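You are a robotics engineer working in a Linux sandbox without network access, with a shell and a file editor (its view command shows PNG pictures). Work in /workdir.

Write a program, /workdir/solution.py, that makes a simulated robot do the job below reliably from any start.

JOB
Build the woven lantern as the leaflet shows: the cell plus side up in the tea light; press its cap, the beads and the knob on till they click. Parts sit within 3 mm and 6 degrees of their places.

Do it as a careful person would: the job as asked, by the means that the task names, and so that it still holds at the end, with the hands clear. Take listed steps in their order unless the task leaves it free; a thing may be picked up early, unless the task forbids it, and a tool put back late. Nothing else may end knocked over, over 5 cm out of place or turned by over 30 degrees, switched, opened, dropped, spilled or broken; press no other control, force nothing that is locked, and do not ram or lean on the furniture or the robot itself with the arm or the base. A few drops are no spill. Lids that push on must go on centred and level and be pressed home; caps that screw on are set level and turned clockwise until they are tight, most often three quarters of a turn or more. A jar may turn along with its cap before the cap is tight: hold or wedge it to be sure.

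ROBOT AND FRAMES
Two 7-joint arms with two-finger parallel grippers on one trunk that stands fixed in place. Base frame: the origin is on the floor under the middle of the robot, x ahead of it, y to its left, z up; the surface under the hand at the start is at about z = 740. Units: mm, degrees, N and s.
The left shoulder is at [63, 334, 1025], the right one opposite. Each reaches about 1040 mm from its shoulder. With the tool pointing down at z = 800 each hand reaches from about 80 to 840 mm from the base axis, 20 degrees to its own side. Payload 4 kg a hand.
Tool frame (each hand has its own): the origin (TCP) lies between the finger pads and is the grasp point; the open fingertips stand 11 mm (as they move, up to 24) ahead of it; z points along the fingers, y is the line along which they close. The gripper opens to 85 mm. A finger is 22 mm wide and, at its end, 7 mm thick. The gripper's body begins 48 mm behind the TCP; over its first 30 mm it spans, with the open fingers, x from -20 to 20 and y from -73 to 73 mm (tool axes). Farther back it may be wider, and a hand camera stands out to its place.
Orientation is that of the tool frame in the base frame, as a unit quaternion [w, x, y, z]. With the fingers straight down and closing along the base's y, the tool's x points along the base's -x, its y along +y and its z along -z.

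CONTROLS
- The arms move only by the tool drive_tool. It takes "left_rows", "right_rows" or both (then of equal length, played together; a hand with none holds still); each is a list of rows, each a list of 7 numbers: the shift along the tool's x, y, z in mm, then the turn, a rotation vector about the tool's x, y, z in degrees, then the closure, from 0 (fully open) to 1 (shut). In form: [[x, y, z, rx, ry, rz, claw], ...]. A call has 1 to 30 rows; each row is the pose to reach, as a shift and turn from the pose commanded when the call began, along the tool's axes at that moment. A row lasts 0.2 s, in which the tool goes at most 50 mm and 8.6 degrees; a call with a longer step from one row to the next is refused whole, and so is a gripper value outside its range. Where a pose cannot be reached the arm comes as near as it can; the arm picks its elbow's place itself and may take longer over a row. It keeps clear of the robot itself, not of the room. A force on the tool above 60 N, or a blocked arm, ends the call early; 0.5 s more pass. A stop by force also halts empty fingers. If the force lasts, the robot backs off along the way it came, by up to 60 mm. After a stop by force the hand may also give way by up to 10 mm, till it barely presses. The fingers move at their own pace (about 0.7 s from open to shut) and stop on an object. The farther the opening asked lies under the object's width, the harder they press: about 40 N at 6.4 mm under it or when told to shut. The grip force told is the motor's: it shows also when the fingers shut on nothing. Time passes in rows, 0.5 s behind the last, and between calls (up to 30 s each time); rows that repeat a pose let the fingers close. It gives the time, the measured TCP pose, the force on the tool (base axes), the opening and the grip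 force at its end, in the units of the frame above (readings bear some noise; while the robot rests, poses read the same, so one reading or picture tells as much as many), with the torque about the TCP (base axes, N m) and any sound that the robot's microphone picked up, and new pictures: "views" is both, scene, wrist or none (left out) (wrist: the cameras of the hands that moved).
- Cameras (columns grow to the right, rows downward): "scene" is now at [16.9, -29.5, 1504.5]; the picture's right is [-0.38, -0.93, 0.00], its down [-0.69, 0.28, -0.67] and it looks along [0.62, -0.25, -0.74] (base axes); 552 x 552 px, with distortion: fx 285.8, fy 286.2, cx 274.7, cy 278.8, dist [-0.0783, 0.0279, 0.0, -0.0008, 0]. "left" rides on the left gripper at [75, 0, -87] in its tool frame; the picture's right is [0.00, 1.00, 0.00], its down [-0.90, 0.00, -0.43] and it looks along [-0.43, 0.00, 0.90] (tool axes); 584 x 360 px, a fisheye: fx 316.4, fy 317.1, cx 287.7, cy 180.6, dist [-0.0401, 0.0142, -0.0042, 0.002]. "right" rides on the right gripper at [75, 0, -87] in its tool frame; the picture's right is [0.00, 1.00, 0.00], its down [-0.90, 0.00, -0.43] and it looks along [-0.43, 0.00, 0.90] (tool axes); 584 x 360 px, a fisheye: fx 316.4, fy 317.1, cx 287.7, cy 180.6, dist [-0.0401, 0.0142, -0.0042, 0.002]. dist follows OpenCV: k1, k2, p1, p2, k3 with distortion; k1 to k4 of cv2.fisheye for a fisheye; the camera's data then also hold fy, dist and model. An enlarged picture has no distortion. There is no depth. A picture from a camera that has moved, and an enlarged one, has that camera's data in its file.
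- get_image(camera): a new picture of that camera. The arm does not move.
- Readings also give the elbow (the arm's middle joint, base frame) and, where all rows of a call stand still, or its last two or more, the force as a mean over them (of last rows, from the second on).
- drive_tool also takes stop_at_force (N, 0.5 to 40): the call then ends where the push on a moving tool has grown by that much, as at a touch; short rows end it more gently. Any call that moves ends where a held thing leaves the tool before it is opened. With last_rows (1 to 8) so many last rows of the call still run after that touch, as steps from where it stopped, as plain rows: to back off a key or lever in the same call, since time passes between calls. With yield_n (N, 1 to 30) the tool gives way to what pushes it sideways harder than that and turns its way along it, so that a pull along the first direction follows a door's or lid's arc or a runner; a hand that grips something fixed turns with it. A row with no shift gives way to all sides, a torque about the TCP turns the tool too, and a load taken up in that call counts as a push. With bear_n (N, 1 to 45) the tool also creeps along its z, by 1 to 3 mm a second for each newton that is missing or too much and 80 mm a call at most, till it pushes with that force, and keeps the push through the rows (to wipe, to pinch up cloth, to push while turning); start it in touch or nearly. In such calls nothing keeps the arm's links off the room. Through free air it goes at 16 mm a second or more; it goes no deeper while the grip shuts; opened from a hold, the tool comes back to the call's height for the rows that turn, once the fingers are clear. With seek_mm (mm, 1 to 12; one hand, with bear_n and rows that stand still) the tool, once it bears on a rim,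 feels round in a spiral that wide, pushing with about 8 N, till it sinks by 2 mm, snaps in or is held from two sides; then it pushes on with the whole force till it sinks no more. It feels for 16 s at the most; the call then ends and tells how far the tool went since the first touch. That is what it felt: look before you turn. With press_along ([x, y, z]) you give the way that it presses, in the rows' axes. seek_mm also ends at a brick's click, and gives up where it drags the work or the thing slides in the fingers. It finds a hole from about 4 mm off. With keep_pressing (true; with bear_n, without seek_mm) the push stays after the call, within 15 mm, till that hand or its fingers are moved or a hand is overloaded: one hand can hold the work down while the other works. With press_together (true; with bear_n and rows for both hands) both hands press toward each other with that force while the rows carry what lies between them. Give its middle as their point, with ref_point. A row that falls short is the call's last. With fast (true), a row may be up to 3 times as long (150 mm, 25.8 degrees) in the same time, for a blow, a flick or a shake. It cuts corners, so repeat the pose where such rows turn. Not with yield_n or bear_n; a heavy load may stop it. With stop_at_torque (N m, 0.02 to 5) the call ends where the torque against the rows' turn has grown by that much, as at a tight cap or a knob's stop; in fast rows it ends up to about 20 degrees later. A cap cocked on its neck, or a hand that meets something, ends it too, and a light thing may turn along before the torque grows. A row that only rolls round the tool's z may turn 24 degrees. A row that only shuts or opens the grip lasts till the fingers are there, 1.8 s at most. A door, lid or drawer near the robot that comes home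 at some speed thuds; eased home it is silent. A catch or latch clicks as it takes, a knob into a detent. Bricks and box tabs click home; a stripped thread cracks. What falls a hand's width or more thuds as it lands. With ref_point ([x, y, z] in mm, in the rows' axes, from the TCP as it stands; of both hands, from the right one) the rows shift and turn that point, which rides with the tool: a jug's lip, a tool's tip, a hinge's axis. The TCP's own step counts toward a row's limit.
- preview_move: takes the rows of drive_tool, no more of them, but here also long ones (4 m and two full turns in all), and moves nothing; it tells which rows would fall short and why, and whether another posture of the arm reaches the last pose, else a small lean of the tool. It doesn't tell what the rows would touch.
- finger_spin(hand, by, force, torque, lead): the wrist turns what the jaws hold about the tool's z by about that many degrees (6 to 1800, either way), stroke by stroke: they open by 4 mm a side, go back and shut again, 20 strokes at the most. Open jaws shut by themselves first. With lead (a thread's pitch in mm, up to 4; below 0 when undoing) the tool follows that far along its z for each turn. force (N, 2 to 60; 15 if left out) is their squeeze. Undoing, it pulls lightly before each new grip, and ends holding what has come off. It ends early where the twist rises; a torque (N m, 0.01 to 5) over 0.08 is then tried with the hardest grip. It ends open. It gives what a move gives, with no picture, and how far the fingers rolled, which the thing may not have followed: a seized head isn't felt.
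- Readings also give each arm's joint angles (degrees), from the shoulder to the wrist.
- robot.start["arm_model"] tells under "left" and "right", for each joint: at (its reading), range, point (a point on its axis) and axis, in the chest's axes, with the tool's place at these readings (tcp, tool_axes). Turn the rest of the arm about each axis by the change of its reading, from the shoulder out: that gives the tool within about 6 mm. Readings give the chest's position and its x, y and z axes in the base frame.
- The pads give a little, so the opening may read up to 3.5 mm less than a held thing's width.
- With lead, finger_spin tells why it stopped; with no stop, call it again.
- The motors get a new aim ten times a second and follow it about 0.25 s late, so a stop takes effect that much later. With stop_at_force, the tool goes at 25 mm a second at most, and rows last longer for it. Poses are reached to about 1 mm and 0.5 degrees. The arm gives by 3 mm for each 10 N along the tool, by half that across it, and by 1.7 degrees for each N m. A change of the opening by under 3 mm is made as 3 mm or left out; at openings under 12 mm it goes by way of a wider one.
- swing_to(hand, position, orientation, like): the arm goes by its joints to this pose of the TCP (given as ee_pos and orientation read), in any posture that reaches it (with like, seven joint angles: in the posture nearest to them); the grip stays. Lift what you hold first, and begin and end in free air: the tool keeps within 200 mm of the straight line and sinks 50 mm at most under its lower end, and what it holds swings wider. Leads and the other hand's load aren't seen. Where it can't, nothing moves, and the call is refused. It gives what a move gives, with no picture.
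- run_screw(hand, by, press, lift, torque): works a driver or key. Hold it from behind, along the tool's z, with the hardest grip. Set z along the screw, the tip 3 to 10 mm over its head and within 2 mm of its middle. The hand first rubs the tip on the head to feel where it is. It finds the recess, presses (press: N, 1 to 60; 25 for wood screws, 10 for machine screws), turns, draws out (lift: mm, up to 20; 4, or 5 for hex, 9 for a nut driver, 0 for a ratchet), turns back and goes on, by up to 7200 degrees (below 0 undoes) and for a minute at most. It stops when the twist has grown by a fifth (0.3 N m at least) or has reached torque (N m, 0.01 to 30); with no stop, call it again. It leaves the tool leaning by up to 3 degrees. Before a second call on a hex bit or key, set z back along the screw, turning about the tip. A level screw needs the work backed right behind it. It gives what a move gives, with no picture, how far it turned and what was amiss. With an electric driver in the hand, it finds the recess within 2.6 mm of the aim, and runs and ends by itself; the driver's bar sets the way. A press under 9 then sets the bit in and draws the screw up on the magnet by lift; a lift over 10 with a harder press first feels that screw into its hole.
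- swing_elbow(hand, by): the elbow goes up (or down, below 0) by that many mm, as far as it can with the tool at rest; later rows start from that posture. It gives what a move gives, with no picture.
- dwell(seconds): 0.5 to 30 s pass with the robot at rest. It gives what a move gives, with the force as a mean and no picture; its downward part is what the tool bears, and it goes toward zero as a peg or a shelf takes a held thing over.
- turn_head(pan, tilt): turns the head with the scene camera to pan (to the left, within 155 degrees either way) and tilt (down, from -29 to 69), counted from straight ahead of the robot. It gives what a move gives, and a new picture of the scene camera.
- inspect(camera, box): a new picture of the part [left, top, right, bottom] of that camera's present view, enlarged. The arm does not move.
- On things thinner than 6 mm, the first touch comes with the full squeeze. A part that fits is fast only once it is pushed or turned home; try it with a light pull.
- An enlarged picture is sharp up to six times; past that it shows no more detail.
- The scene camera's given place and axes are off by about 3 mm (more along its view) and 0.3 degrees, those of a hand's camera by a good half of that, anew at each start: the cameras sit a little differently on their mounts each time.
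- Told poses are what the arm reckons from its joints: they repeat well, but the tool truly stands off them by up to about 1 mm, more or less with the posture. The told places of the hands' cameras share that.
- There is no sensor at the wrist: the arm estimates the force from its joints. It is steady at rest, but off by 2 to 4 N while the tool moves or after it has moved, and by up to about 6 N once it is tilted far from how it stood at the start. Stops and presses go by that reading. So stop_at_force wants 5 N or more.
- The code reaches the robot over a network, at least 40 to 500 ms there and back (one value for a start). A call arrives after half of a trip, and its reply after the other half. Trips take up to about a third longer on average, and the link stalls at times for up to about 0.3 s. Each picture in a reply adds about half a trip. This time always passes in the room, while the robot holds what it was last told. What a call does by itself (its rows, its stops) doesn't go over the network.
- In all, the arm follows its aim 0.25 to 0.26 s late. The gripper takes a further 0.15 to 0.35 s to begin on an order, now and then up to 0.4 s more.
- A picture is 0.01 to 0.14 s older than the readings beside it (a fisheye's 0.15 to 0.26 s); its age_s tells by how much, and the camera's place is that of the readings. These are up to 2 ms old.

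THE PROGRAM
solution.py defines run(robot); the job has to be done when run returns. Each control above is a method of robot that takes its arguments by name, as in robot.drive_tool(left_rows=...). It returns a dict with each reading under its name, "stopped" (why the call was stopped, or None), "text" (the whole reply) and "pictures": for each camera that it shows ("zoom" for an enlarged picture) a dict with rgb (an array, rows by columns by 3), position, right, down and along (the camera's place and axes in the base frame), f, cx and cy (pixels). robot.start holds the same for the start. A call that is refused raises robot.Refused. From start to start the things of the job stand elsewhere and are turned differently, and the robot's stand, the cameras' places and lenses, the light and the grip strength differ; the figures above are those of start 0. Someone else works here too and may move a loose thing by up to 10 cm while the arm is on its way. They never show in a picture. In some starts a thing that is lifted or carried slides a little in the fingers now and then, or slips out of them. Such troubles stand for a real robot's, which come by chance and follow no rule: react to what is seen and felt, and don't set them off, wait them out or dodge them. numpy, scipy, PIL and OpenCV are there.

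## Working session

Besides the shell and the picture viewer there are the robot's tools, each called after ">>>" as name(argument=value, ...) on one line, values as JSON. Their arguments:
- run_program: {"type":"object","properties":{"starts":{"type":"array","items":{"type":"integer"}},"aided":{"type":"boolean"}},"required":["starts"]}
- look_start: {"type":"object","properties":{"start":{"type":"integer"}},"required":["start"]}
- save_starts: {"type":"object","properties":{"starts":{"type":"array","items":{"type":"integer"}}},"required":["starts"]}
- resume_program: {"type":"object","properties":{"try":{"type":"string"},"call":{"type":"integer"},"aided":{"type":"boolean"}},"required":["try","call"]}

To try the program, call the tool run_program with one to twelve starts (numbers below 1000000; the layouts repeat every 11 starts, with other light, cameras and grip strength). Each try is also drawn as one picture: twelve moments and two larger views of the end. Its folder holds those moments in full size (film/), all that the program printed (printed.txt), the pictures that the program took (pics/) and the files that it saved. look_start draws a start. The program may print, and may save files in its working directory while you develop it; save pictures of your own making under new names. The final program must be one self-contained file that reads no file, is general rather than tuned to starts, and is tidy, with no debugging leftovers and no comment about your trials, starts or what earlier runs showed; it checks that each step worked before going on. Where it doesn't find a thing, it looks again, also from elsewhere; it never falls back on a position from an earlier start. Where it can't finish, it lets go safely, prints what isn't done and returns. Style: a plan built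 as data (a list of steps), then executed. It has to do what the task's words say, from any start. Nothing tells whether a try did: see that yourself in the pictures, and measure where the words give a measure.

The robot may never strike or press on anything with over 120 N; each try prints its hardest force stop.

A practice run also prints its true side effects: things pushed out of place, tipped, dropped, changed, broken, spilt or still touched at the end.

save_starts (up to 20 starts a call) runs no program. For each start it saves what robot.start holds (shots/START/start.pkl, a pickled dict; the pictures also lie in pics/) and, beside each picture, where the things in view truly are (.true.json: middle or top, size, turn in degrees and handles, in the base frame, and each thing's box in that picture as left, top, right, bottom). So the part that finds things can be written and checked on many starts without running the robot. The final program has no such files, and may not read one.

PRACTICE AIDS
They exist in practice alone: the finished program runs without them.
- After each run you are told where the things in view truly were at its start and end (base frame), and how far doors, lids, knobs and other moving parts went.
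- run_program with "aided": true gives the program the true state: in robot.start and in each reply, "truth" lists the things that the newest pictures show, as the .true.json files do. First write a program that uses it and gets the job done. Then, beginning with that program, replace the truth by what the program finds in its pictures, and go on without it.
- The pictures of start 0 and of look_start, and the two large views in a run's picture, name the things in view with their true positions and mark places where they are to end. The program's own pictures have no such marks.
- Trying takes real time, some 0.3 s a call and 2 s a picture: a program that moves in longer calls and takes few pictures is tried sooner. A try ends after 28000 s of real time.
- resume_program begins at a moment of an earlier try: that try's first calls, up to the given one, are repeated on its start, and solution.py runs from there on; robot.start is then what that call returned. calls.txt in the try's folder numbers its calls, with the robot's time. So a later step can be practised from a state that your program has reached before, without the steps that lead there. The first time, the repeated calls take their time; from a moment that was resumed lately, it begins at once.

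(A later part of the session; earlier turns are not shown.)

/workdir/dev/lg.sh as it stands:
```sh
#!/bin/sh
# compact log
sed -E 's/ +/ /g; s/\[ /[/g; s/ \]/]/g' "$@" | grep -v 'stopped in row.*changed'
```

```bash
cd /workdir && d=$(ls -d runs/* | tail -1); echo $d; dev/lg.sh $d/log.txt | grep -E "TRIAL|DIRECT|TROUBLE|CRASH" | cut -c10-100 | head -34
```

```text
runs/046_start102
DIRECT [-0.08 0.55 4.21 0.36 -0.32 0.67]
TRIAL (2.5, 1.5, 1.5) [-0.12 0.16 7.49 0.23 -0.05 0.71] 7.1 [0.8 -0.7 4.] 7.2
TRIAL (1.5, 2.2, 1.5) [-0.09 0.04 4.88 0.27 -0.25 -0.18] 3.8 [1. -0.2 -0.6] 0.4
 TRIAL (2.5, 1.5, 1.5) [-0.34 1.05 7.2 0.15 0.36 0.22] 6.0 [-0.5 -0.6 2.1] 3.8
 TRIAL (1.5, 2.2, 1.5) [-0.42 0.94 7.03 0.01 0.43 -0.36] 5.7 [1. -0.9 0.3] 4.5
 DIRECT [0.17 1.07 4.34 0.02 -0.02 -0.15]
 TRIAL (2.5, 1.5, 1.5) [0.03 0.23 6.93 -0.15 0.16 0.5] 6.0 [0.6 -1.1 0.8] 0.1
 DIRECT [0.07 -0.07 1.07 0.19 -0.08 -0.]
 TRIAL (1.5, 2.2, 1.5) [-0.04 -0.17 7.4 -0.12 0.26 0.07] 7.6 [0.2 -1.3 4.] 7.5
 TRIAL (2.5, 1.5, 1.5) [-0.02 -0.28 6.17 0.19 -0.1 -0.31] 5.0 [0.5 -1.6 0.6] 3.3
 DIRECT [0.31 0.34 0.67 -0.01 -0.11 -0.09]
 DIRECT [0.05 0.02 1.15 0.17 0.12 0.34]
 TRIAL (1.5, 2.2, 1.5) [0.07 1.32 7.34 0.08 0.18 0.02] 5.4 [0.2 -0.8 0.3] 0.9
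 DIRECT [-0.32 0.11 0.38 -0.11 0.14 -0.24]
 TRIAL (2.5, 1.5, 1.5) [-0.32 -0.18 7.71 0.05 0.29 0.73] 6.4 [-0.7 -1.1 2.7] 3.9
 TRIAL (1.5, 2.2, 1.5) [0.51 0.54 6.99 -0.05 -0.06 -0.31] 5.8 [1.2 0.4 0.] -0.1
 DIRECT [-0.53 0.72 3.42 0.31 -0.13 0.37]
 TRIAL (2.5, 1.5, 1.5) [-0.33 0.19 7.22 -0.04 -0.07 0.52] 5.9 [0.1 -1.4 0.9] 3.3
 TRIAL (1.5, 2.2, 1.5) [-0.2 -0.7 7.47 0.18 -0.09 0.17] 7.0 [-0.1 -0.8 2.4] 7.1
 DIRECT [0.21 0.61 4.68 0.35 -0.2 -0.24]
 DIRECT [0.28 0.58 1.1 -0.1 -0.24 0.24]
 TRIAL (2.5, 1.5, 1.5) [-0.28 0.5 6.85 -0.21 0.34 -0.23] 5.5 [0.1 -1.9 -2.2] 0.6
 TRIAL (1.5, 2.2, 1.5) [0. 1.05 7.15 0.06 0.01 0.1] 5.9 [1.1 -2.5 -1.6] 3.7
 DIRECT [0.33 0.01 0.86 -0.28 0.16 0.1]
 TRIAL (2.5, 1.5, 1.5) [0.15 0.04 7.33 0.31 0.16 0.74] 6.4 [-0.4 -1.7 2.1] 2.4
 TRIAL (1.5, 2.2, 1.5) [0.11 0.72 7.48 -0.03 0.19 0.21] 6.3 [1.5 -1.8 -0.9] 3.0
 TRIAL (2.5, 1.5, 1.5) [-0.76 0.22 7.12 0.2 0.45 0.21] 5.6 [0.5 -2.8 -0.4] 2.9
 TRIAL (1.5, 2.2, 1.5) [-0.21 -0.68 7.4 -0.1 0.07 -0.38] 6.0 [-0.3 -1.5 2.3] 3.8
 TRIAL (2.5, 1.5, 1.5) [0.25 0.87 6.35 -0.05 0.03 0.51] 5.9 [0.2 -1.1 3.3] 5.7
 TRIAL (1.5, 2.2, 1.5) [-0.57 0.93 7.77 0.23 -0.17 -0.19] 7.7 [1.2 -1.7 2.7] 7.5
 TRIAL (2.5, 1.5, 1.5) [-0.67 0.21 6.59 0.08 -0.44 -0.36] 6.3 [0. -0.1 4.2] 6.2
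 TRIAL (1.5, 2.2, 1.5) [-0.15 0.53 8.32 0.11 -0.08 0.35] 8.1 [1.5 -1.2 2.] 6.7
```

```bash
cd /workdir && ls && ls dev runs | head -120 && wc -l src/* && cat dev/final.sh
```

```text
__pycache__
dev
pics
runs
shots
solution.py
src
start0
dev:
build.sh
core.py
ed.py
final.sh
good_v1.py
good_v2.py
good_v3.py
hooks.py
lg.sh
lib0.py
mkcases.py
mont.py
near.sh
off.py
quals.py
rec.sh
t_arch.py
t_ball.py
t_ev.py
t_ex.py
t_hold.py
t_light.py
t_locate.py
t_survey.py
tries.py
undef.py
x_drop.py
x_press.py
x_seek.py
x_settle.py
x_shade.py
x_slip.py
x_survey.py
x_wedge.py
x_wiggle.py

runs:
002_start0
003_start0
004_start0
005_start0
006_start11
006_start12
006_start13
006_start14
006_start15
006_start16
006_start17
006_start18
006_start19
006_start20
006_start21
006_start5
007_start0
008_start0
009_start0
010_start0
011_start0
012_start0
012_start1
012_start2
012_start3
012_start4
012_start5
013_start0
014_start0
015_start2
016_start2
016_start5
017_start2
017_start5
018_start0
018_start1
018_start10
018_start3
018_start4
018_start6
018_start7
018_start8
018_start9
019_start8
020_start1
020_start10
020_start22
020_start23
020_start24
020_start25
020_start6
020_start8
021_start6
022_start6
023_start6
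024_start24
025_start24
026_start24
027_start24
028_start0
028_start1
028_start3
028_start5
029_start0
029_start1
029_start2
029_start3
029_start4
029_start5
030_start0
030_start2
030_start4
030_start5
030_start6
030_start7
031_start10
031_start11
031_start12
031_start13
031_start8
031_start9
032_start14
     8 src/00_header.py
    89 src/10_geometry.py
   136 src/20_shapes.py
   107 src/25_parts.py
   174 src/30_vision.py
   237 src/40_hand.py
   178 src/50_survey.py
   131 src/60_kinds.py
   185 src/62_strays.py
   271 src/65_bench.py
   549 src/70_builder.py
  2065 total
#!/bin/sh
cd /workdir; cat src/[0-9]*.py | grep -v '#DEV$' | python3 -c "
import sys,re
s=sys.stdin.read()
s=re.sub(r'\n+(# -{20,})',r'\n\n\n\1',s)
sys.stdout.write(s)" > solution.py; python3 -m py_compile solution.py
```

```bash
cd /workdir && cat src/70_builder.py
```

```text
# ---------------------------------------------------------------- building

def calibrate(views, base):
    """The camera's mount and the base's pose that best explain several views of the base."""
    matched = []
    for view in views:
        T, quality = fit(BASE, base, (3, 3, 2, 0.3, 0.3, 1.5), [view])
        note('  calib view', p6(T), round(quality, 2))  #DEV
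        if quality < 0.45:
            raise Trouble("the base is not clearly seen")
        points, tangents = visible_edges(BASE, T, view)
        matched.append((view, points, view.match(apply(T, points), tangents @ T[:3, :3].T, 3)))

    def residuals(x):
        for view in views:
            view.camera = moved(view.told, x[:6])
        T = moved(base, [*x[6:9], 0, 0, x[9]])
        return np.concatenate([x / (2, 2, 2, 0.2, 0.2, 0.2, 5, 5, 0.1, 3)]
                              + [0.3 * misfit(view, apply(T, points), match) for view, points, match in matched])

    x = least_squares(residuals, np.zeros(10)).x
    note('  calibrated', x.round(2))  #DEV
    return moved(np.eye(4), x[:6]), moved(base, [*x[6:9], 0, 0, x[9]])


# Where a part is aimed if it doesn't go in at once: along x and y in units of its play, and a turn in degrees.
NUDGES = ((0, 0, 0), (0, 0, 0), (1.4, 0, 0), (0, 1, 0), (0, -1, 0), (-1.4, 0, 0), (0, 0, 0.5), (0, 0, -0.5),
          (0, 2, 0), (0, -2, 0), (1, 1, 0.3), (-1, -1, 0.3), (-1, 1, -0.3), (1, -1, -0.3))


class Builder:
    """The right hand builds; the left hand's camera watches from the side."""

    def __init__(self, robot):
        self.hand, self.watcher = Hand(robot, "right"), Hand(robot, "left")
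        self.bench = None
        self.held = self.lost = self.origin = None
        self.slipped = self.regrip = False
        self.watching = None

    # ---- getting about

    @property
    def load(self):
        """The held part, in the base frame."""
        return self.held.moved_to(self.hand.pose @ self.held.pose)

    def gripper(self):
        return [self.hand.thing]

    def feel(self, *waypoints, **options):
        """Move; False if a touch ended the move."""
        arrived = self.hand.move(*waypoints, **options)
        alarm = "left the tool" in str(self.hand.stopped)
        if self.held and (alarm or not self.hand.grips(self.held.kind.width)):
            note('  left the tool at', p6(self.load.pose), self.hand.width, self.hand.squeeze)  #DEV
            self.hand.grip(self.hand.opening)
            if not self.hand.grips(self.held.kind.width):
                self.lost, self.held, self.slipped = self.load, None, True
                raise Trouble(f"the {self.lost.kind.name} has slipped out of the fingers")
        return self.feel(*self.hand.remaining, **options) if alarm else arrived

    def go(self, *waypoints, **options):
        if not self.feel(*waypoints, **options):
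            raise Trouble(f"the arm stopped on its way ({self.hand.stopped})")

    def aloft(self, T):
        """T, raised until the gripper and its load pass over everything on the table."""
        parts = [*self.bench.built.values(), *self.bench.stock] if self.bench else []
        top = max([part.corners[:, 2].max() for part in parts], default=TABLE + 145)
        corners = np.vstack([gripper_shape(self.hand.opening).corners, *([self.held.corners] if self.held else [])])
        T = self.hand.within_reach(shift(z=max(0, top + 22 - apply(T, corners)[:, 2].min())) @ T)
        for bound, away in zip(self.bench.bounds if self.bench else (), (shift(y=3), shift(x=-3))):
            while clearance(apply(T, corners), [bound]).min() < 12:
                T = away @ T
        return T

    def travel(self, goal):
        """Up, across with the wrist turning the way that its joint allows, and down to the goal."""
        hand = self.hand
        if hand.joints[5] < 5 or abs(hand.joints[4]) > 135 or hand.stopped == "out of reach":
            self.unwind()
        start, end = self.aloft(hand.aim), self.aloft(goal)
        count = max(4, int(abs(heading(end) - heading(start)) / 24))
        self.go(start, *(self.aloft(under_way(start, end, k / count)) for k in range(1, count)), end)
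        hand.raise_elbow()
        self.go(goal, step=25)

    def unwind(self):
        """Get the arm back into its usual posture, high above the table."""
        hand = self.hand
        home = tool(hand.shoulder + (400, 0, 90))
        hand.move(shift(z=max(0, home[2, 3] - hand.aim[2, 3])) @ hand.aim)
        hand.move(at(hand.aim, home[:3, 3]))
        hand.swing_to(home, like=hand.posture(home).tolist())
        note('  unwound', hand.joints)  #DEV

    def watch(self, wanted):
        """Bring the left hand's camera to bear on the lantern, or take it out of the way."""
        watcher = self.watcher
        if wanted and not self.watching:
            middle = apply(self.bench.base, (0, 0, 100))
            yaw = np.degrees(np.arctan2(*(middle - watcher.shoulder)[1::-1])) - 3
            watcher.move(looking_at(middle, 620, yaw, -42))
        elif not wanted and self.watching is not False:
            parked = tool(watcher.shoulder + (300, -120, 60), 0)
            if not watcher.move(shift(z=max(0, parked[2, 3] - 80 - watcher.pose[2, 3])) @ watcher.aim, parked):
                watcher.swing_to(parked)
        self.watching = wanted

    # ---- looking

    def look_around(self, aside=0):
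        """Survey the table from above, from places that lie up to so far beside the usual ones."""
        hand, views = self.hand, []
        self.watch(False)
        offset = np.array([*15 + RANDOM.uniform(-aside, aside, 2), 0])
        spots = [(x, y) for k, y in enumerate((190, -70, -320)) for x in (320, 490, 680)[::1 if k % 2 == 0 else -1]]
        self.go(self.aloft(hand.aim))
        hand.opening = WIDEST
        for x, y in spots:
            place = (hand.shoulder[0] + x, hand.shoulder[1] + y, TABLE + 290) + offset
            goal = hand.within_reach(tool(place, 180, min(20, (x - 320) / 10)))
            self.go(goal) if views else self.travel(goal)
            views.append(hand.picture())
        survey = Survey(views, unhidden_pixels(hand), hand.shoulder)
        if self.bench:
            self.bench.survey, self.bench.passed_over = survey, []
        return survey

    def prepare(self):
        """Take stock of the table; again, and from other places, if something of the kit isn't seen."""
        for aside in (0, 25, 40):
            try:
                self.take_stock(self.look_around(aside))
            except Trouble as trouble:
                print(f"looking around: {trouble}")
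            if self.bench and not any(self.bench.unaccounted_for(step) for step in PLAN if step.kind.name not in LOOKS):
                return
        if not self.bench:
            raise Missing("the base and the racks were not found")

    def take_stock(self, survey):
        """Feel for the base's height, learn from it how the hand's camera sits on its mount, and find the racks."""
        hand, found = self.hand, survey.place_of("base")
        base = pose(found[:3, 3] + BASE_TOP * UP, (0, 0, wrap(yaw_of(found), 90)))
        hand.opening = 0
        self.travel(tool(apply(base, (-42, 0, fingertips(0) + 8))))
        if self.feel(shift(z=-16) @ hand.aim, step=1.5, stop_at_force=6):
            raise Trouble("the base is not to be felt")
        base[2, 3] = hand.pose[2, 3] - fingertips(0)
        self.go(shift(z=30) @ hand.aim, step=10)
        hand.opening, views = WIDEST, []
        for yaw, tilt, distance in ((180, 0, 210), (270, 0, 270), (90, 0, 270), (180, 25, 280)):
            self.travel(looking_at(base[:3, 3], distance, yaw, tilt))
            views.append(hand.enlarged(apply(base, BASE.corners)))
        hand.mount, base = calibrate(views, base)
        for view in survey.views:
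            view.camera = view.told @ hand.mount
        self.bench = Bench(Survey(survey.views, survey.unhidden, hand.shoulder), base)

    def both_views(self, points):
        self.watch(True)
        return [self.hand.enlarged(points), self.watcher.enlarged(points)]

    def examine(self, guess, others, least):
        """The part that lies about there, whichever way up, as seen from three sides; or None."""
        views, self.hand.opening = [], WIDEST
        for yaw in sorted((75, 180, 285), reverse=bool(heading(self.hand.aim) > 180)):
            self.travel(self.aloft(looking_at(guess.middle, 300, yaw)))
            views.append(self.hand.enlarged(guess.corners, 45))
        T, quality = how_it_lies(guess.kind, guess.pose, views, others)
        note('  examined', guess.moved_to(T).middle.round(1), 'lean %.0f q %.2f' % (lean_of(T), quality)); show('examine', views, [(guess.kind.shape, T)], others); checkpoint((guess, views, others, self.bench.table), 'ex%d' % _S['calls'])  #DEV
        part, bench = guess.moved_to(T), self.bench
        seen = quality > least and is_credible(part, views, others, bench)
        return at_rest(part, views, bench.table) if seen else None

    def search_for(self, lost, afresh=False):
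        """Find the missing parts like this one and take them into the stock; unless afresh, only in new places."""
        bench, found = self.bench, []
        self.look_around(aside=25 * afresh)
        bench.stock = [part for part in bench.stock if part.kind is not lost.kind or part.kind.name not in LOOKS]
        known, missing = bench.obstacles() + bench.loose_things(but=lost.kind), bench.unaccounted_for(lost)
        changed = [1 if afresh else changes(view, earlier)
                   for view, earlier in zip(bench.survey.views, bench.first_views)]
        guesses = likely_poses(Evidence(bench.survey, lost, known, bench.table, changed), lost.kind.shape)[:6]
        guesses = sorted(guesses + [(0.55, self.origin)] * bool(self.lost), key=lambda guess: -guess[0])
        note('  guesses', missing, [(round(float(q), 2), *lost.moved_to(T).middle.round().tolist()) for q, T in guesses])  #DEV
        for score, T in guesses:
            if len(found) < missing and score > (0.5 if found else 0.1):
                part = self.examine(lost.moved_to(T), known, (0.56 if lost.kind.period else 0.68) - score / 4)
                if part and all(norm(part.middle - other.middle) > 10 for other in found):
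                    found.append(part)
        bench.stock += found
        checkpoint(self, 'lost%d' % _S['calls'])  #DEV
        return found

    # ---- taking a part

    def fetch(self, step):
        """Get a part for this step into the fingers, looking again if none is where it was last seen."""
        bench = self.bench
        for looked in range(4):
            if looked == 1:
                self.look_around(aside=15)
            elif looked:
                bench.stock = [part for part in bench.stock if not part.serves(step)]
                self.search_for(Part(step.kind, np.eye(4), step.colour), afresh=looked > 2)
            for part in bench.candidates(step, self.hand.shoulder)[:4]:
                bench.passed_over.append((part.kind, part.middle[:2]))
                if self.take(step, part):
                    return
        raise Missing(f"no {step.kind.name} was found that can be picked up")

    def look_closely(self, part, above):
        """The part as the hand's camera sees it from above its hold, or None if it isn't there."""
        hand, kind, views = self.hand, part.kind, []
        racked = kind.name not in LOOKS
        stations = [above]
        if racked:
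            stations.insert(0, pose(45 * unit((hand.shoulder - above[:3, 3]) * (1, 1, 0)) + 30 * UP) @ above)
        for station in map(hand.within_reach, stations):
            self.go(station, step=25) if views else self.travel(station)
            views.append(hand.enlarged(part.corners))
        others = self.bench.obstacles(but=part)
        spread = (2.5, 2.5, 0.5, 0.5 * racked, 0.3 * racked, 1.5 if kind.period else 0)
        T, quality = max((fit(*part.thing, spread, views, others) for _ in range(2)), key=lambda found: found[1])
        note('  look', p6(T), round(quality, 2)); show('look ' + kind.name, views, [(kind.shape, T)], others)  #DEV
        part = part.moved_to(pose(apply(T, 8 * UP) - 8 * UP, (0, 0, yaw_of(T))))
        return part if quality > 0.42 and looks_right(part, views, others) else None

    def take(self, step, seen):
        """Pick the part up, after a close look if it stands. False if it isn't there or can't be had."""
        hand, bench = self.hand, self.bench
        self.regrip = not (seen.stands or seen.kind.period)

        def later(held):
            direct = np.inf if self.regrip else choose_seat(hand, bench, step, held, seen)[0]
            return min(direct, rest_cost(held))

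        part, hold = choose_hold(hand, bench, seen, later)
        if part is None:
            note('  no hold', p6(seen.pose))  #DEV
            return False
        if self.watching and not (seen.stands and norm(hold[:2, 3] - self.watcher.pose[:2, 3]) > 230):
            self.watch(False)
        hand.opening = part.kind.width + PLAY
        rise = part.corners[:, 2].max() - apply(hold, gripper_shape(hand.opening).corners)[:, 2].min()
        if seen.stands:
            part = self.look_closely(seen, shift(z=rise + 18) @ hold)
            if part is None:
                return False
            hold = part.pose @ inv(seen.pose) @ hold
            self.go(hand.within_reach(shift(z=rise + 5) @ hold), step=10)
        else:
            before = pose(30 * way_out(hold)) @ hold
            self.travel(hand.within_reach(shift(z=max(rise - 10, 20)) @ before))
            self.feel(before, step=5, stop_at_force=9)
        self.grasp(seen, part, hold)
        return True

    def grasp(self, seen, part, hold):
        """Go down to the hold, shut the fingers and lift."""
        hand, kind, out = self.hand, part.kind, way_out(hold)
        if not hand.stopped and self.feel(hold, step=4, stop_at_force=8):
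            hand.settle(hold, within=0.6)
        if not (hand.stopped or part.stands) and np.ptp(part.corners[:, 2]) < 7:
            self.feel(shift(z=-6) @ hold, step=1, stop_at_force=6)
        if hand.stopped:
            growth = (fingertips(kind.width) - fingertips(hand.opening)) * -hold[2, 2]
            self.go(shift(z=growth + 0.4) @ hand.pose)
        if norm(hand.pose[:3, 3] - hold[:3, 3]) < 5:
            hand.grip_gently(kind.width) if kind is SHADE else hand.grip(0)
        note('  gripped', hand.width, hand.squeeze, hand.force, p6(inv(hold) @ hand.pose)[:3])  #DEV
        self.bench.forget(seen)
        self.origin = part.pose
        if not (hand.grips(kind.width) and -4.5 < hand.width - kind.width < 2 + 2 * kind.is_ball):
            self.lost = seen
            hand.grip(kind.width + PLAY)
            self.go(pose(25 * out) @ hand.aim, step=5)
            raise Trouble(f"the fingers have missed the {kind.name}")
        held = part.moved_to(inv(hand.pose) @ part.pose)
        self.held = held.moved_to(shift(y=-gripped_point(held)[1]) @ held.pose)
        free = pose(kind.lift * out) @ hand.aim
        way, pull = ([free], 9) if part.stands else ([free, self.aloft(free)], 14)
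        if not self.feel(*way, step=5, stop_at_force=pull) and "force" in str(hand.stopped):
            self.lost = self.let_go()
            raise Trouble(f"the {kind.name} is stuck")
        hand.clicks = 0

    def set_down(self, rest=None):
        """Put the held part down with the tool at this pose, or else back where it was taken."""
        rest = self.origin @ inv(self.held.pose) if rest is None else rest
        self.watch(False)
        self.travel(shift(z=30) @ rest)
        for aside in (0, 0.7, -0.7, 1.4, -1.4, 0):
            self.go(shift(z=22) @ rest @ shift(y=aside), step=4)
            self.feel(shift(z=-2) @ rest @ shift(y=aside), step=2, stop_at_force=7)
            if self.hand.pose[2, 3] < rest[2, 3] + 6:
                break
        self.lost = self.let_go()

    # ---- fitting a part

    def see_lantern(self, views, others):
        """Follow any shift of the lantern, and bring the side camera into agreement with the hand's."""
        bench = self.bench
        marks = bench.landmarks()
        others = others + [thing for thing in bench.lantern() if thing[0] not in dict(marks)]
        middle = bench.base @ shift(z=POST_HEIGHT * (len(bench.built) > 5))
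        change, quality = fit(Assembly(marks), np.eye(4), (0.8, 0.8, 0, 0, 0, 0.4), views[:1], others, middle)
        if quality > 0.42:
            bench.shift_lantern(change)
        error, agreed = fit(Assembly(bench.landmarks()), np.eye(4), (2, 2, 2, 0.15, 0.15, 0.15), views[1:], others,
                            middle)
        note('  lantern', p6(inv(middle) @ change @ middle)[[0, 1, 5]], round(quality, 2), p6(inv(middle) @ error @ middle), round(agreed, 2))  #DEV
        if agreed > 0.42:
            views[1].camera = inv(error) @ views[1].camera
            self.watcher.mount = inv(views[1].told) @ views[1].camera
        show('lantern', views, bench.landmarks(), others)  #DEV

    def line_up(self, step):
        """Measure how the part sits in the fingers, and how the parts stand that are to take it."""
        hand, bench, kind = self.hand, self.bench, step.kind
        ground = bench.built["frame"].corners if "frame" in bench.built else apply(bench.base, BASE.corners)
        views = self.both_views(np.vstack([self.load.corners, ground]))
        self.see_lantern(views, self.gripper() + [self.load.thing])
        for name in set(step.on) - {"frame"}:
            taker = bench.built[name]
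            spread = (0.5, 0.5, 0, 0, 0, 0) if taker.kind is TEA_LIGHT else (0.1, 0.1, 0, 0.3, 0.3, 0.3)
            T, quality = fit(*taker.thing, spread, views, self.gripper() + [self.load.thing] + bench.lantern([name]))
            if quality > 0.5:
                taker.pose = T
        others = self.gripper() + bench.lantern()
        pads = at(hand.pose, apply(hand.pose, gripped_point(self.held)))
        firm = 0 if kind.is_ball else 0.8 if kind is FRAME else 0.4
        spreads = [(slide, 0.3, slide, firm, slide * (firm > 0), firm) for slide in (1.5, 5)]
        T, quality = max((fit(*self.load.thing, spread, views, others, pads) for spread in spreads),
                         key=lambda found: found[1])
        note('  held change', p6(inv(pads) @ T @ inv(self.load.pose) @ pads), round(quality, 2), 'w', hand.width); show('held ' + step.name, views, [(kind.shape, T)], others)  #DEV
        if quality < 0.4:
            raise Trouble(f"the {kind.name} is not seen in the fingers")
        self.held.pose = inv(hand.pose) @ T

    def splay(self, step):
        """By how much a panel's two posts lean apart, as they do if one of its edges has missed its groove."""
        posts = [self.bench.built[name] for name in step.on]
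        views = self.both_views(np.vstack([post.corners for post in posts]))
        others = self.gripper() + [self.load.thing] + self.bench.lantern(step.on)
        found = [fit(*post.thing, (0.2, 0.2, 0.1, 0.3, 2, 0.5), views, others, at(self.load.pose, post.pose[:3, 3]))
                 for post in posts]
        a, b = (apply(T, POST.crown[0]) for T, _ in found)
        note('  splay', round(norm(a - b) - 2 * POST_SPAN, 1), [(p6(inv(post.pose) @ T)[3:], round(q, 2)) for post, (T, q) in zip(posts, found)]); show('splay', views, [(POST.shape, T) for T, _ in found], others)  #DEV
        return norm(a - b) - 2 * POST_SPAN

    def insert(self, step, seat, entry):
        """Lower the part by feel; True if it got down to its seat."""
        kind = step.kind

        def height():
            return self.load.pose[2, 3] - seat[2, 3]

        clear = self.feel(shift(z=-8) @ self.hand.aim, step=1.5, stop_at_force=6)
        if kind is PANEL and (clear or height() < entry - 2.5):
            self.feel(shift(z=24 - height()) @ self.hand.aim, step=4, stop_at_force=7)
            if self.splay(step) > 6:
                return False
        for force in (7, 10):
            if (clear or height() < entry - 2.5) and height() > kind.drop + 0.4 * (force - 6):
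                clear = self.feel(shift(z=kind.drop - height() - 4) @ self.hand.aim, step=2, stop_at_force=force)
        note('  down', p6(inv(seat) @ self.load.pose), self.hand.force)  #DEV
        return height() < kind.drop + kind.guided

    def put(self, step, seat):
        """Carry the held part to its seat, work it in and let go."""
        hand, kind = self.hand, step.kind
        entry = 2 * kind.entry if step.name == "blue arch" else kind.entry
        hover = {SHADE: 46, POST: 70}.get(kind, entry + 13)

        def over(height, x=0, y=0, turn=0):
            return seat @ pose((x * kind.play[0], y * kind.play[1], height), (0, 0, turn)) @ inv(self.held.pose)

        self.travel(over(hover))
        for nudge in NUDGES:
            self.line_up(step)
            seat = nearest_alike(kind, self.bench.seat(step), seat)
            start = over(entry + 2, *nudge)
            self.go(over(hover), start, step=6)
            hand.settle(start, apply(self.held.pose, kind.feet), (*np.multiply(0.55, kind.play), 0.9), seat[:3, :3])
            if self.insert(step, seat, entry):
                return self.let_go()
            self.go(over(hover), step=6)
        raise Trouble(f"the {kind.name} doesn't go into its seat")

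    def let_go(self):
        hand, part = self.hand, self.load
        if hand.force[2] > 5:
            hand.move(shift(z=hand.force[2] / 3) @ hand.aim)
        self.held = None
        hand.grip(part.kind.width + RELEASE)
        rise = part.corners[:, 2].max() - apply(hand.pose, gripper_shape(hand.opening).corners)[:, 2].min()
        self.go(hand.within_reach(pose((rise + 15) * way_out(hand.aim)) @ hand.aim), step=10)
        return part

    def press(self, part):
        """Press on the part with the fingertips; if it is one that clicks, harder and harder until it does."""
        hand = self.hand
        hand.opening = 16 if part.kind in (CAP, TEA_LIGHT) else 0
        crown = max(apply(part.pose, part.kind.crown), key=lambda point: point[2])
        on_top = tool(crown + (1 + fingertips(hand.opening)) * UP, heading(hand.aim))
        self.go(shift(z=36) @ on_top, step=10)
        self.go(shift(z=6) @ on_top, step=6)
        self.feel(shift(z=-6) @ on_top, step=1.5, stop_at_force=6)
        proud = hand.pose[2, 3] - on_top[2, 3]
        note('  touched', round(proud, 2))  #DEV
        if not part.kind.clicks:
            stroke = 3 + part.kind.guided + part.kind.push / 3
            self.feel(shift(z=-stroke) @ hand.aim, step=2, stop_at_force=part.kind.push)
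        for force in (12, 18, 24, 30, 37, 45, 45):
            if part.kind.clicks and not hand.clicks and abs(proud) < 2.5:
                hand.drive([hand.aim] * 6, bear_n=force)
                note('  pressed', force, round(hand.pose[2, 3] - on_top[2, 3], 2))  #DEV
        self.go(shift(z=3) @ hand.pose, shift(z=36) @ on_top, step=5)

    def straighten(self, meant):
        """Pinch a card that leans in its slots, so that it stands as it is meant to."""
        hand, hold = self.hand, choose_hold(self.hand, self.bench, meant, lambda held: 0)[1]
        if hold is not None:
            hand.opening = meant.kind.width + 2 * RELEASE
            self.travel(shift(z=30) @ hold)
            if self.feel(hold, step=4, stop_at_force=7):
                hand.grip(0)
                hand.grip(meant.kind.width + 2 * RELEASE)
            self.go(shift(z=30) @ hold, step=5)

    def look_at_seat(self, step, left_at):
        """The part as it sits in its seat or where it was let go above it, or None if it isn't seen there."""
        kind, seat = step.kind, self.bench.seat(step)
        views = self.both_views(np.vstack([apply(T, kind.shape.corners) for T in (seat, left_at)]))
        others = self.gripper() + self.bench.lantern()
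        lean, turn, high = 0 if kind.is_ball else 0.6, 1 if kind.period else 0, max(left_at[2, 3] - seat[2, 3], 4)
        T, quality = fit(kind.shape, seat, (0.6, 0.6, 1.2, lean, lean, turn), views, others)
        halfway = shift(z=high / 2) @ seat
        U, loosely = fit(kind.shape, halfway, (1, 1, high / 3, 6 * lean, 4 * lean, turn), views, others)
        if loosely > quality + 0.1:
            T, quality = U, loosely
        note('  seated', p6(inv(seat) @ T), round(quality, 2)); show('seated ' + step.name, views, [(kind.shape, T)], others)  #DEV
        part = Part(kind, T, step.colour)
        return part if quality > 0.45 and looks_right(part, views, others) else None

    def make_fast(self, step, left_at):
        """Press the part home if need be, and see that it sits as it should."""
        kind, hand, seat = step.kind, self.hand, self.bench.seat(step)
        self.lost = Part(kind, left_at, step.colour)
        if kind is CELL or (kind.clicks and not hand.clicks):
            self.press(Part(kind, seat))
        for _ in range(4):
            part = self.look_at_seat(step, left_at)
            if part is None:
                raise Trouble(f"the {kind.name} is not seen in its seat")
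            high = (apply(part.pose, kind.feet) - apply(seat, kind.feet))[:, 2].max()
            upright = lean_of(part.pose) < (2.5 if kind.shape is ARCH.shape else 4)
            if high < (2.2 if kind.drop else 1.5) and upright and (hand.clicks or not kind.clicks):
                self.bench.built[step.name], self.lost = part, None
                return
            if kind.shape is ARCH.shape and high < 1.5:
                self.straighten(Part(ARCH, seat))
            elif kind.crown:
                self.press(part)
        raise Trouble(f"the {kind.name} doesn't sit right")

    def attempt(self, step):
        bench = self.bench
        if self.lost:
            found = self.search_for(Part(step.kind, self.lost.pose, step.colour))
            slipped, self.lost, self.slipped = self.slipped, None, False
            for part in found:
                if slipped and part.stands and norm((part.pose - bench.seat(step))[:2, 3]) < 3:
                    bench.forget(part)
                    self.travel(tool((*part.middle[:2], max(part.corners[:, 2].max() + 60, bench.base[2, 3] + 90))))
                    return self.make_fast(step, part.pose)
        if not self.held:
            self.fetch(step)
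        seat = None if self.regrip else choose_seat(self.hand, bench, step, self.held)[1]
        if seat is None:
            return self.set_down(choose_rest(self.hand, bench, self.held))
        self.regrip = step.kind.name in LOOKS
        self.make_fast(step, self.put(step, seat).pose)

    def carry_out(self, step):
        note('STEP', step.name); checkpoint(self, step)  #DEV
        for _ in range(9):
            try:
                self.attempt(step)
            except Missing:
                raise
            except (Trouble, self.hand.robot.Refused) as trouble:
                print(f"{step.name}: {trouble}")
                note('TROUBLE', trouble)  #DEV
            if step.name in self.bench.built:
                return
        raise Trouble(f"the {step.name} could not be fitted")

    # ---- finishing

    def look_over(self):
        """See that pressing the knob on has left the lantern's upper parts in their places."""
        bench = self.bench
        steps = [step for step in PLAN if step.place[2] >= POST_HEIGHT]
        self.hand.opening = WIDEST
        self.travel(self.aloft(looking_at(apply(bench.base, (0, 0, DECK + 20)), 240, 215)))
        views = self.both_views(np.vstack([bench.built[step.name].corners for step in steps]))
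        self.see_lantern(views, self.gripper())
        for step, seat in [(step, bench.seat(step)) for step in steps]:
            turn = 0 if step.kind.is_ball else 0.6
            T, quality = fit(step.kind.shape, seat, (1, 1, 1, turn, turn, turn), views,
                             self.gripper() + bench.lantern([step.name]))
            note('  final', step.name, p6(inv(seat) @ T), round(quality, 2))  #DEV
            if quality < 0.4 or norm((T - seat)[:3, 3]) > 3 or norm(turn_of(inv(seat) @ T)) > 6:
                del bench.built[step.name]
        show('final', views, [bench.built[s.name].thing for s in steps if s.name in bench.built])  #DEV

    def withdraw(self):
        """Put back what is still in the fingers, and take both hands away from the lantern."""
        if self.held:
            self.set_down()
        self.watch(False)
        self.travel(tool(self.hand.shoulder + (380, -100, 0)))

    def undone(self):
        return [step.name for step in PLAN if not self.bench or step.name not in self.bench.built]


def run(robot):
    builder = Builder(robot)
    try:
        builder.prepare()
        for step in PLAN:
            builder.carry_out(step)
        builder.look_over()
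    except Exception as trouble:
        import traceback; note('STOPPED', traceback.format_exc())  #DEV
        print("Stopped:", trouble)
    try:
        builder.withdraw()
    except (Trouble, robot.Refused) as trouble:
        print("The hands could not be taken clear:", trouble)
    print("Not done: " + ", ".join(builder.undone()) if builder.undone() else "The lantern is built.")
```

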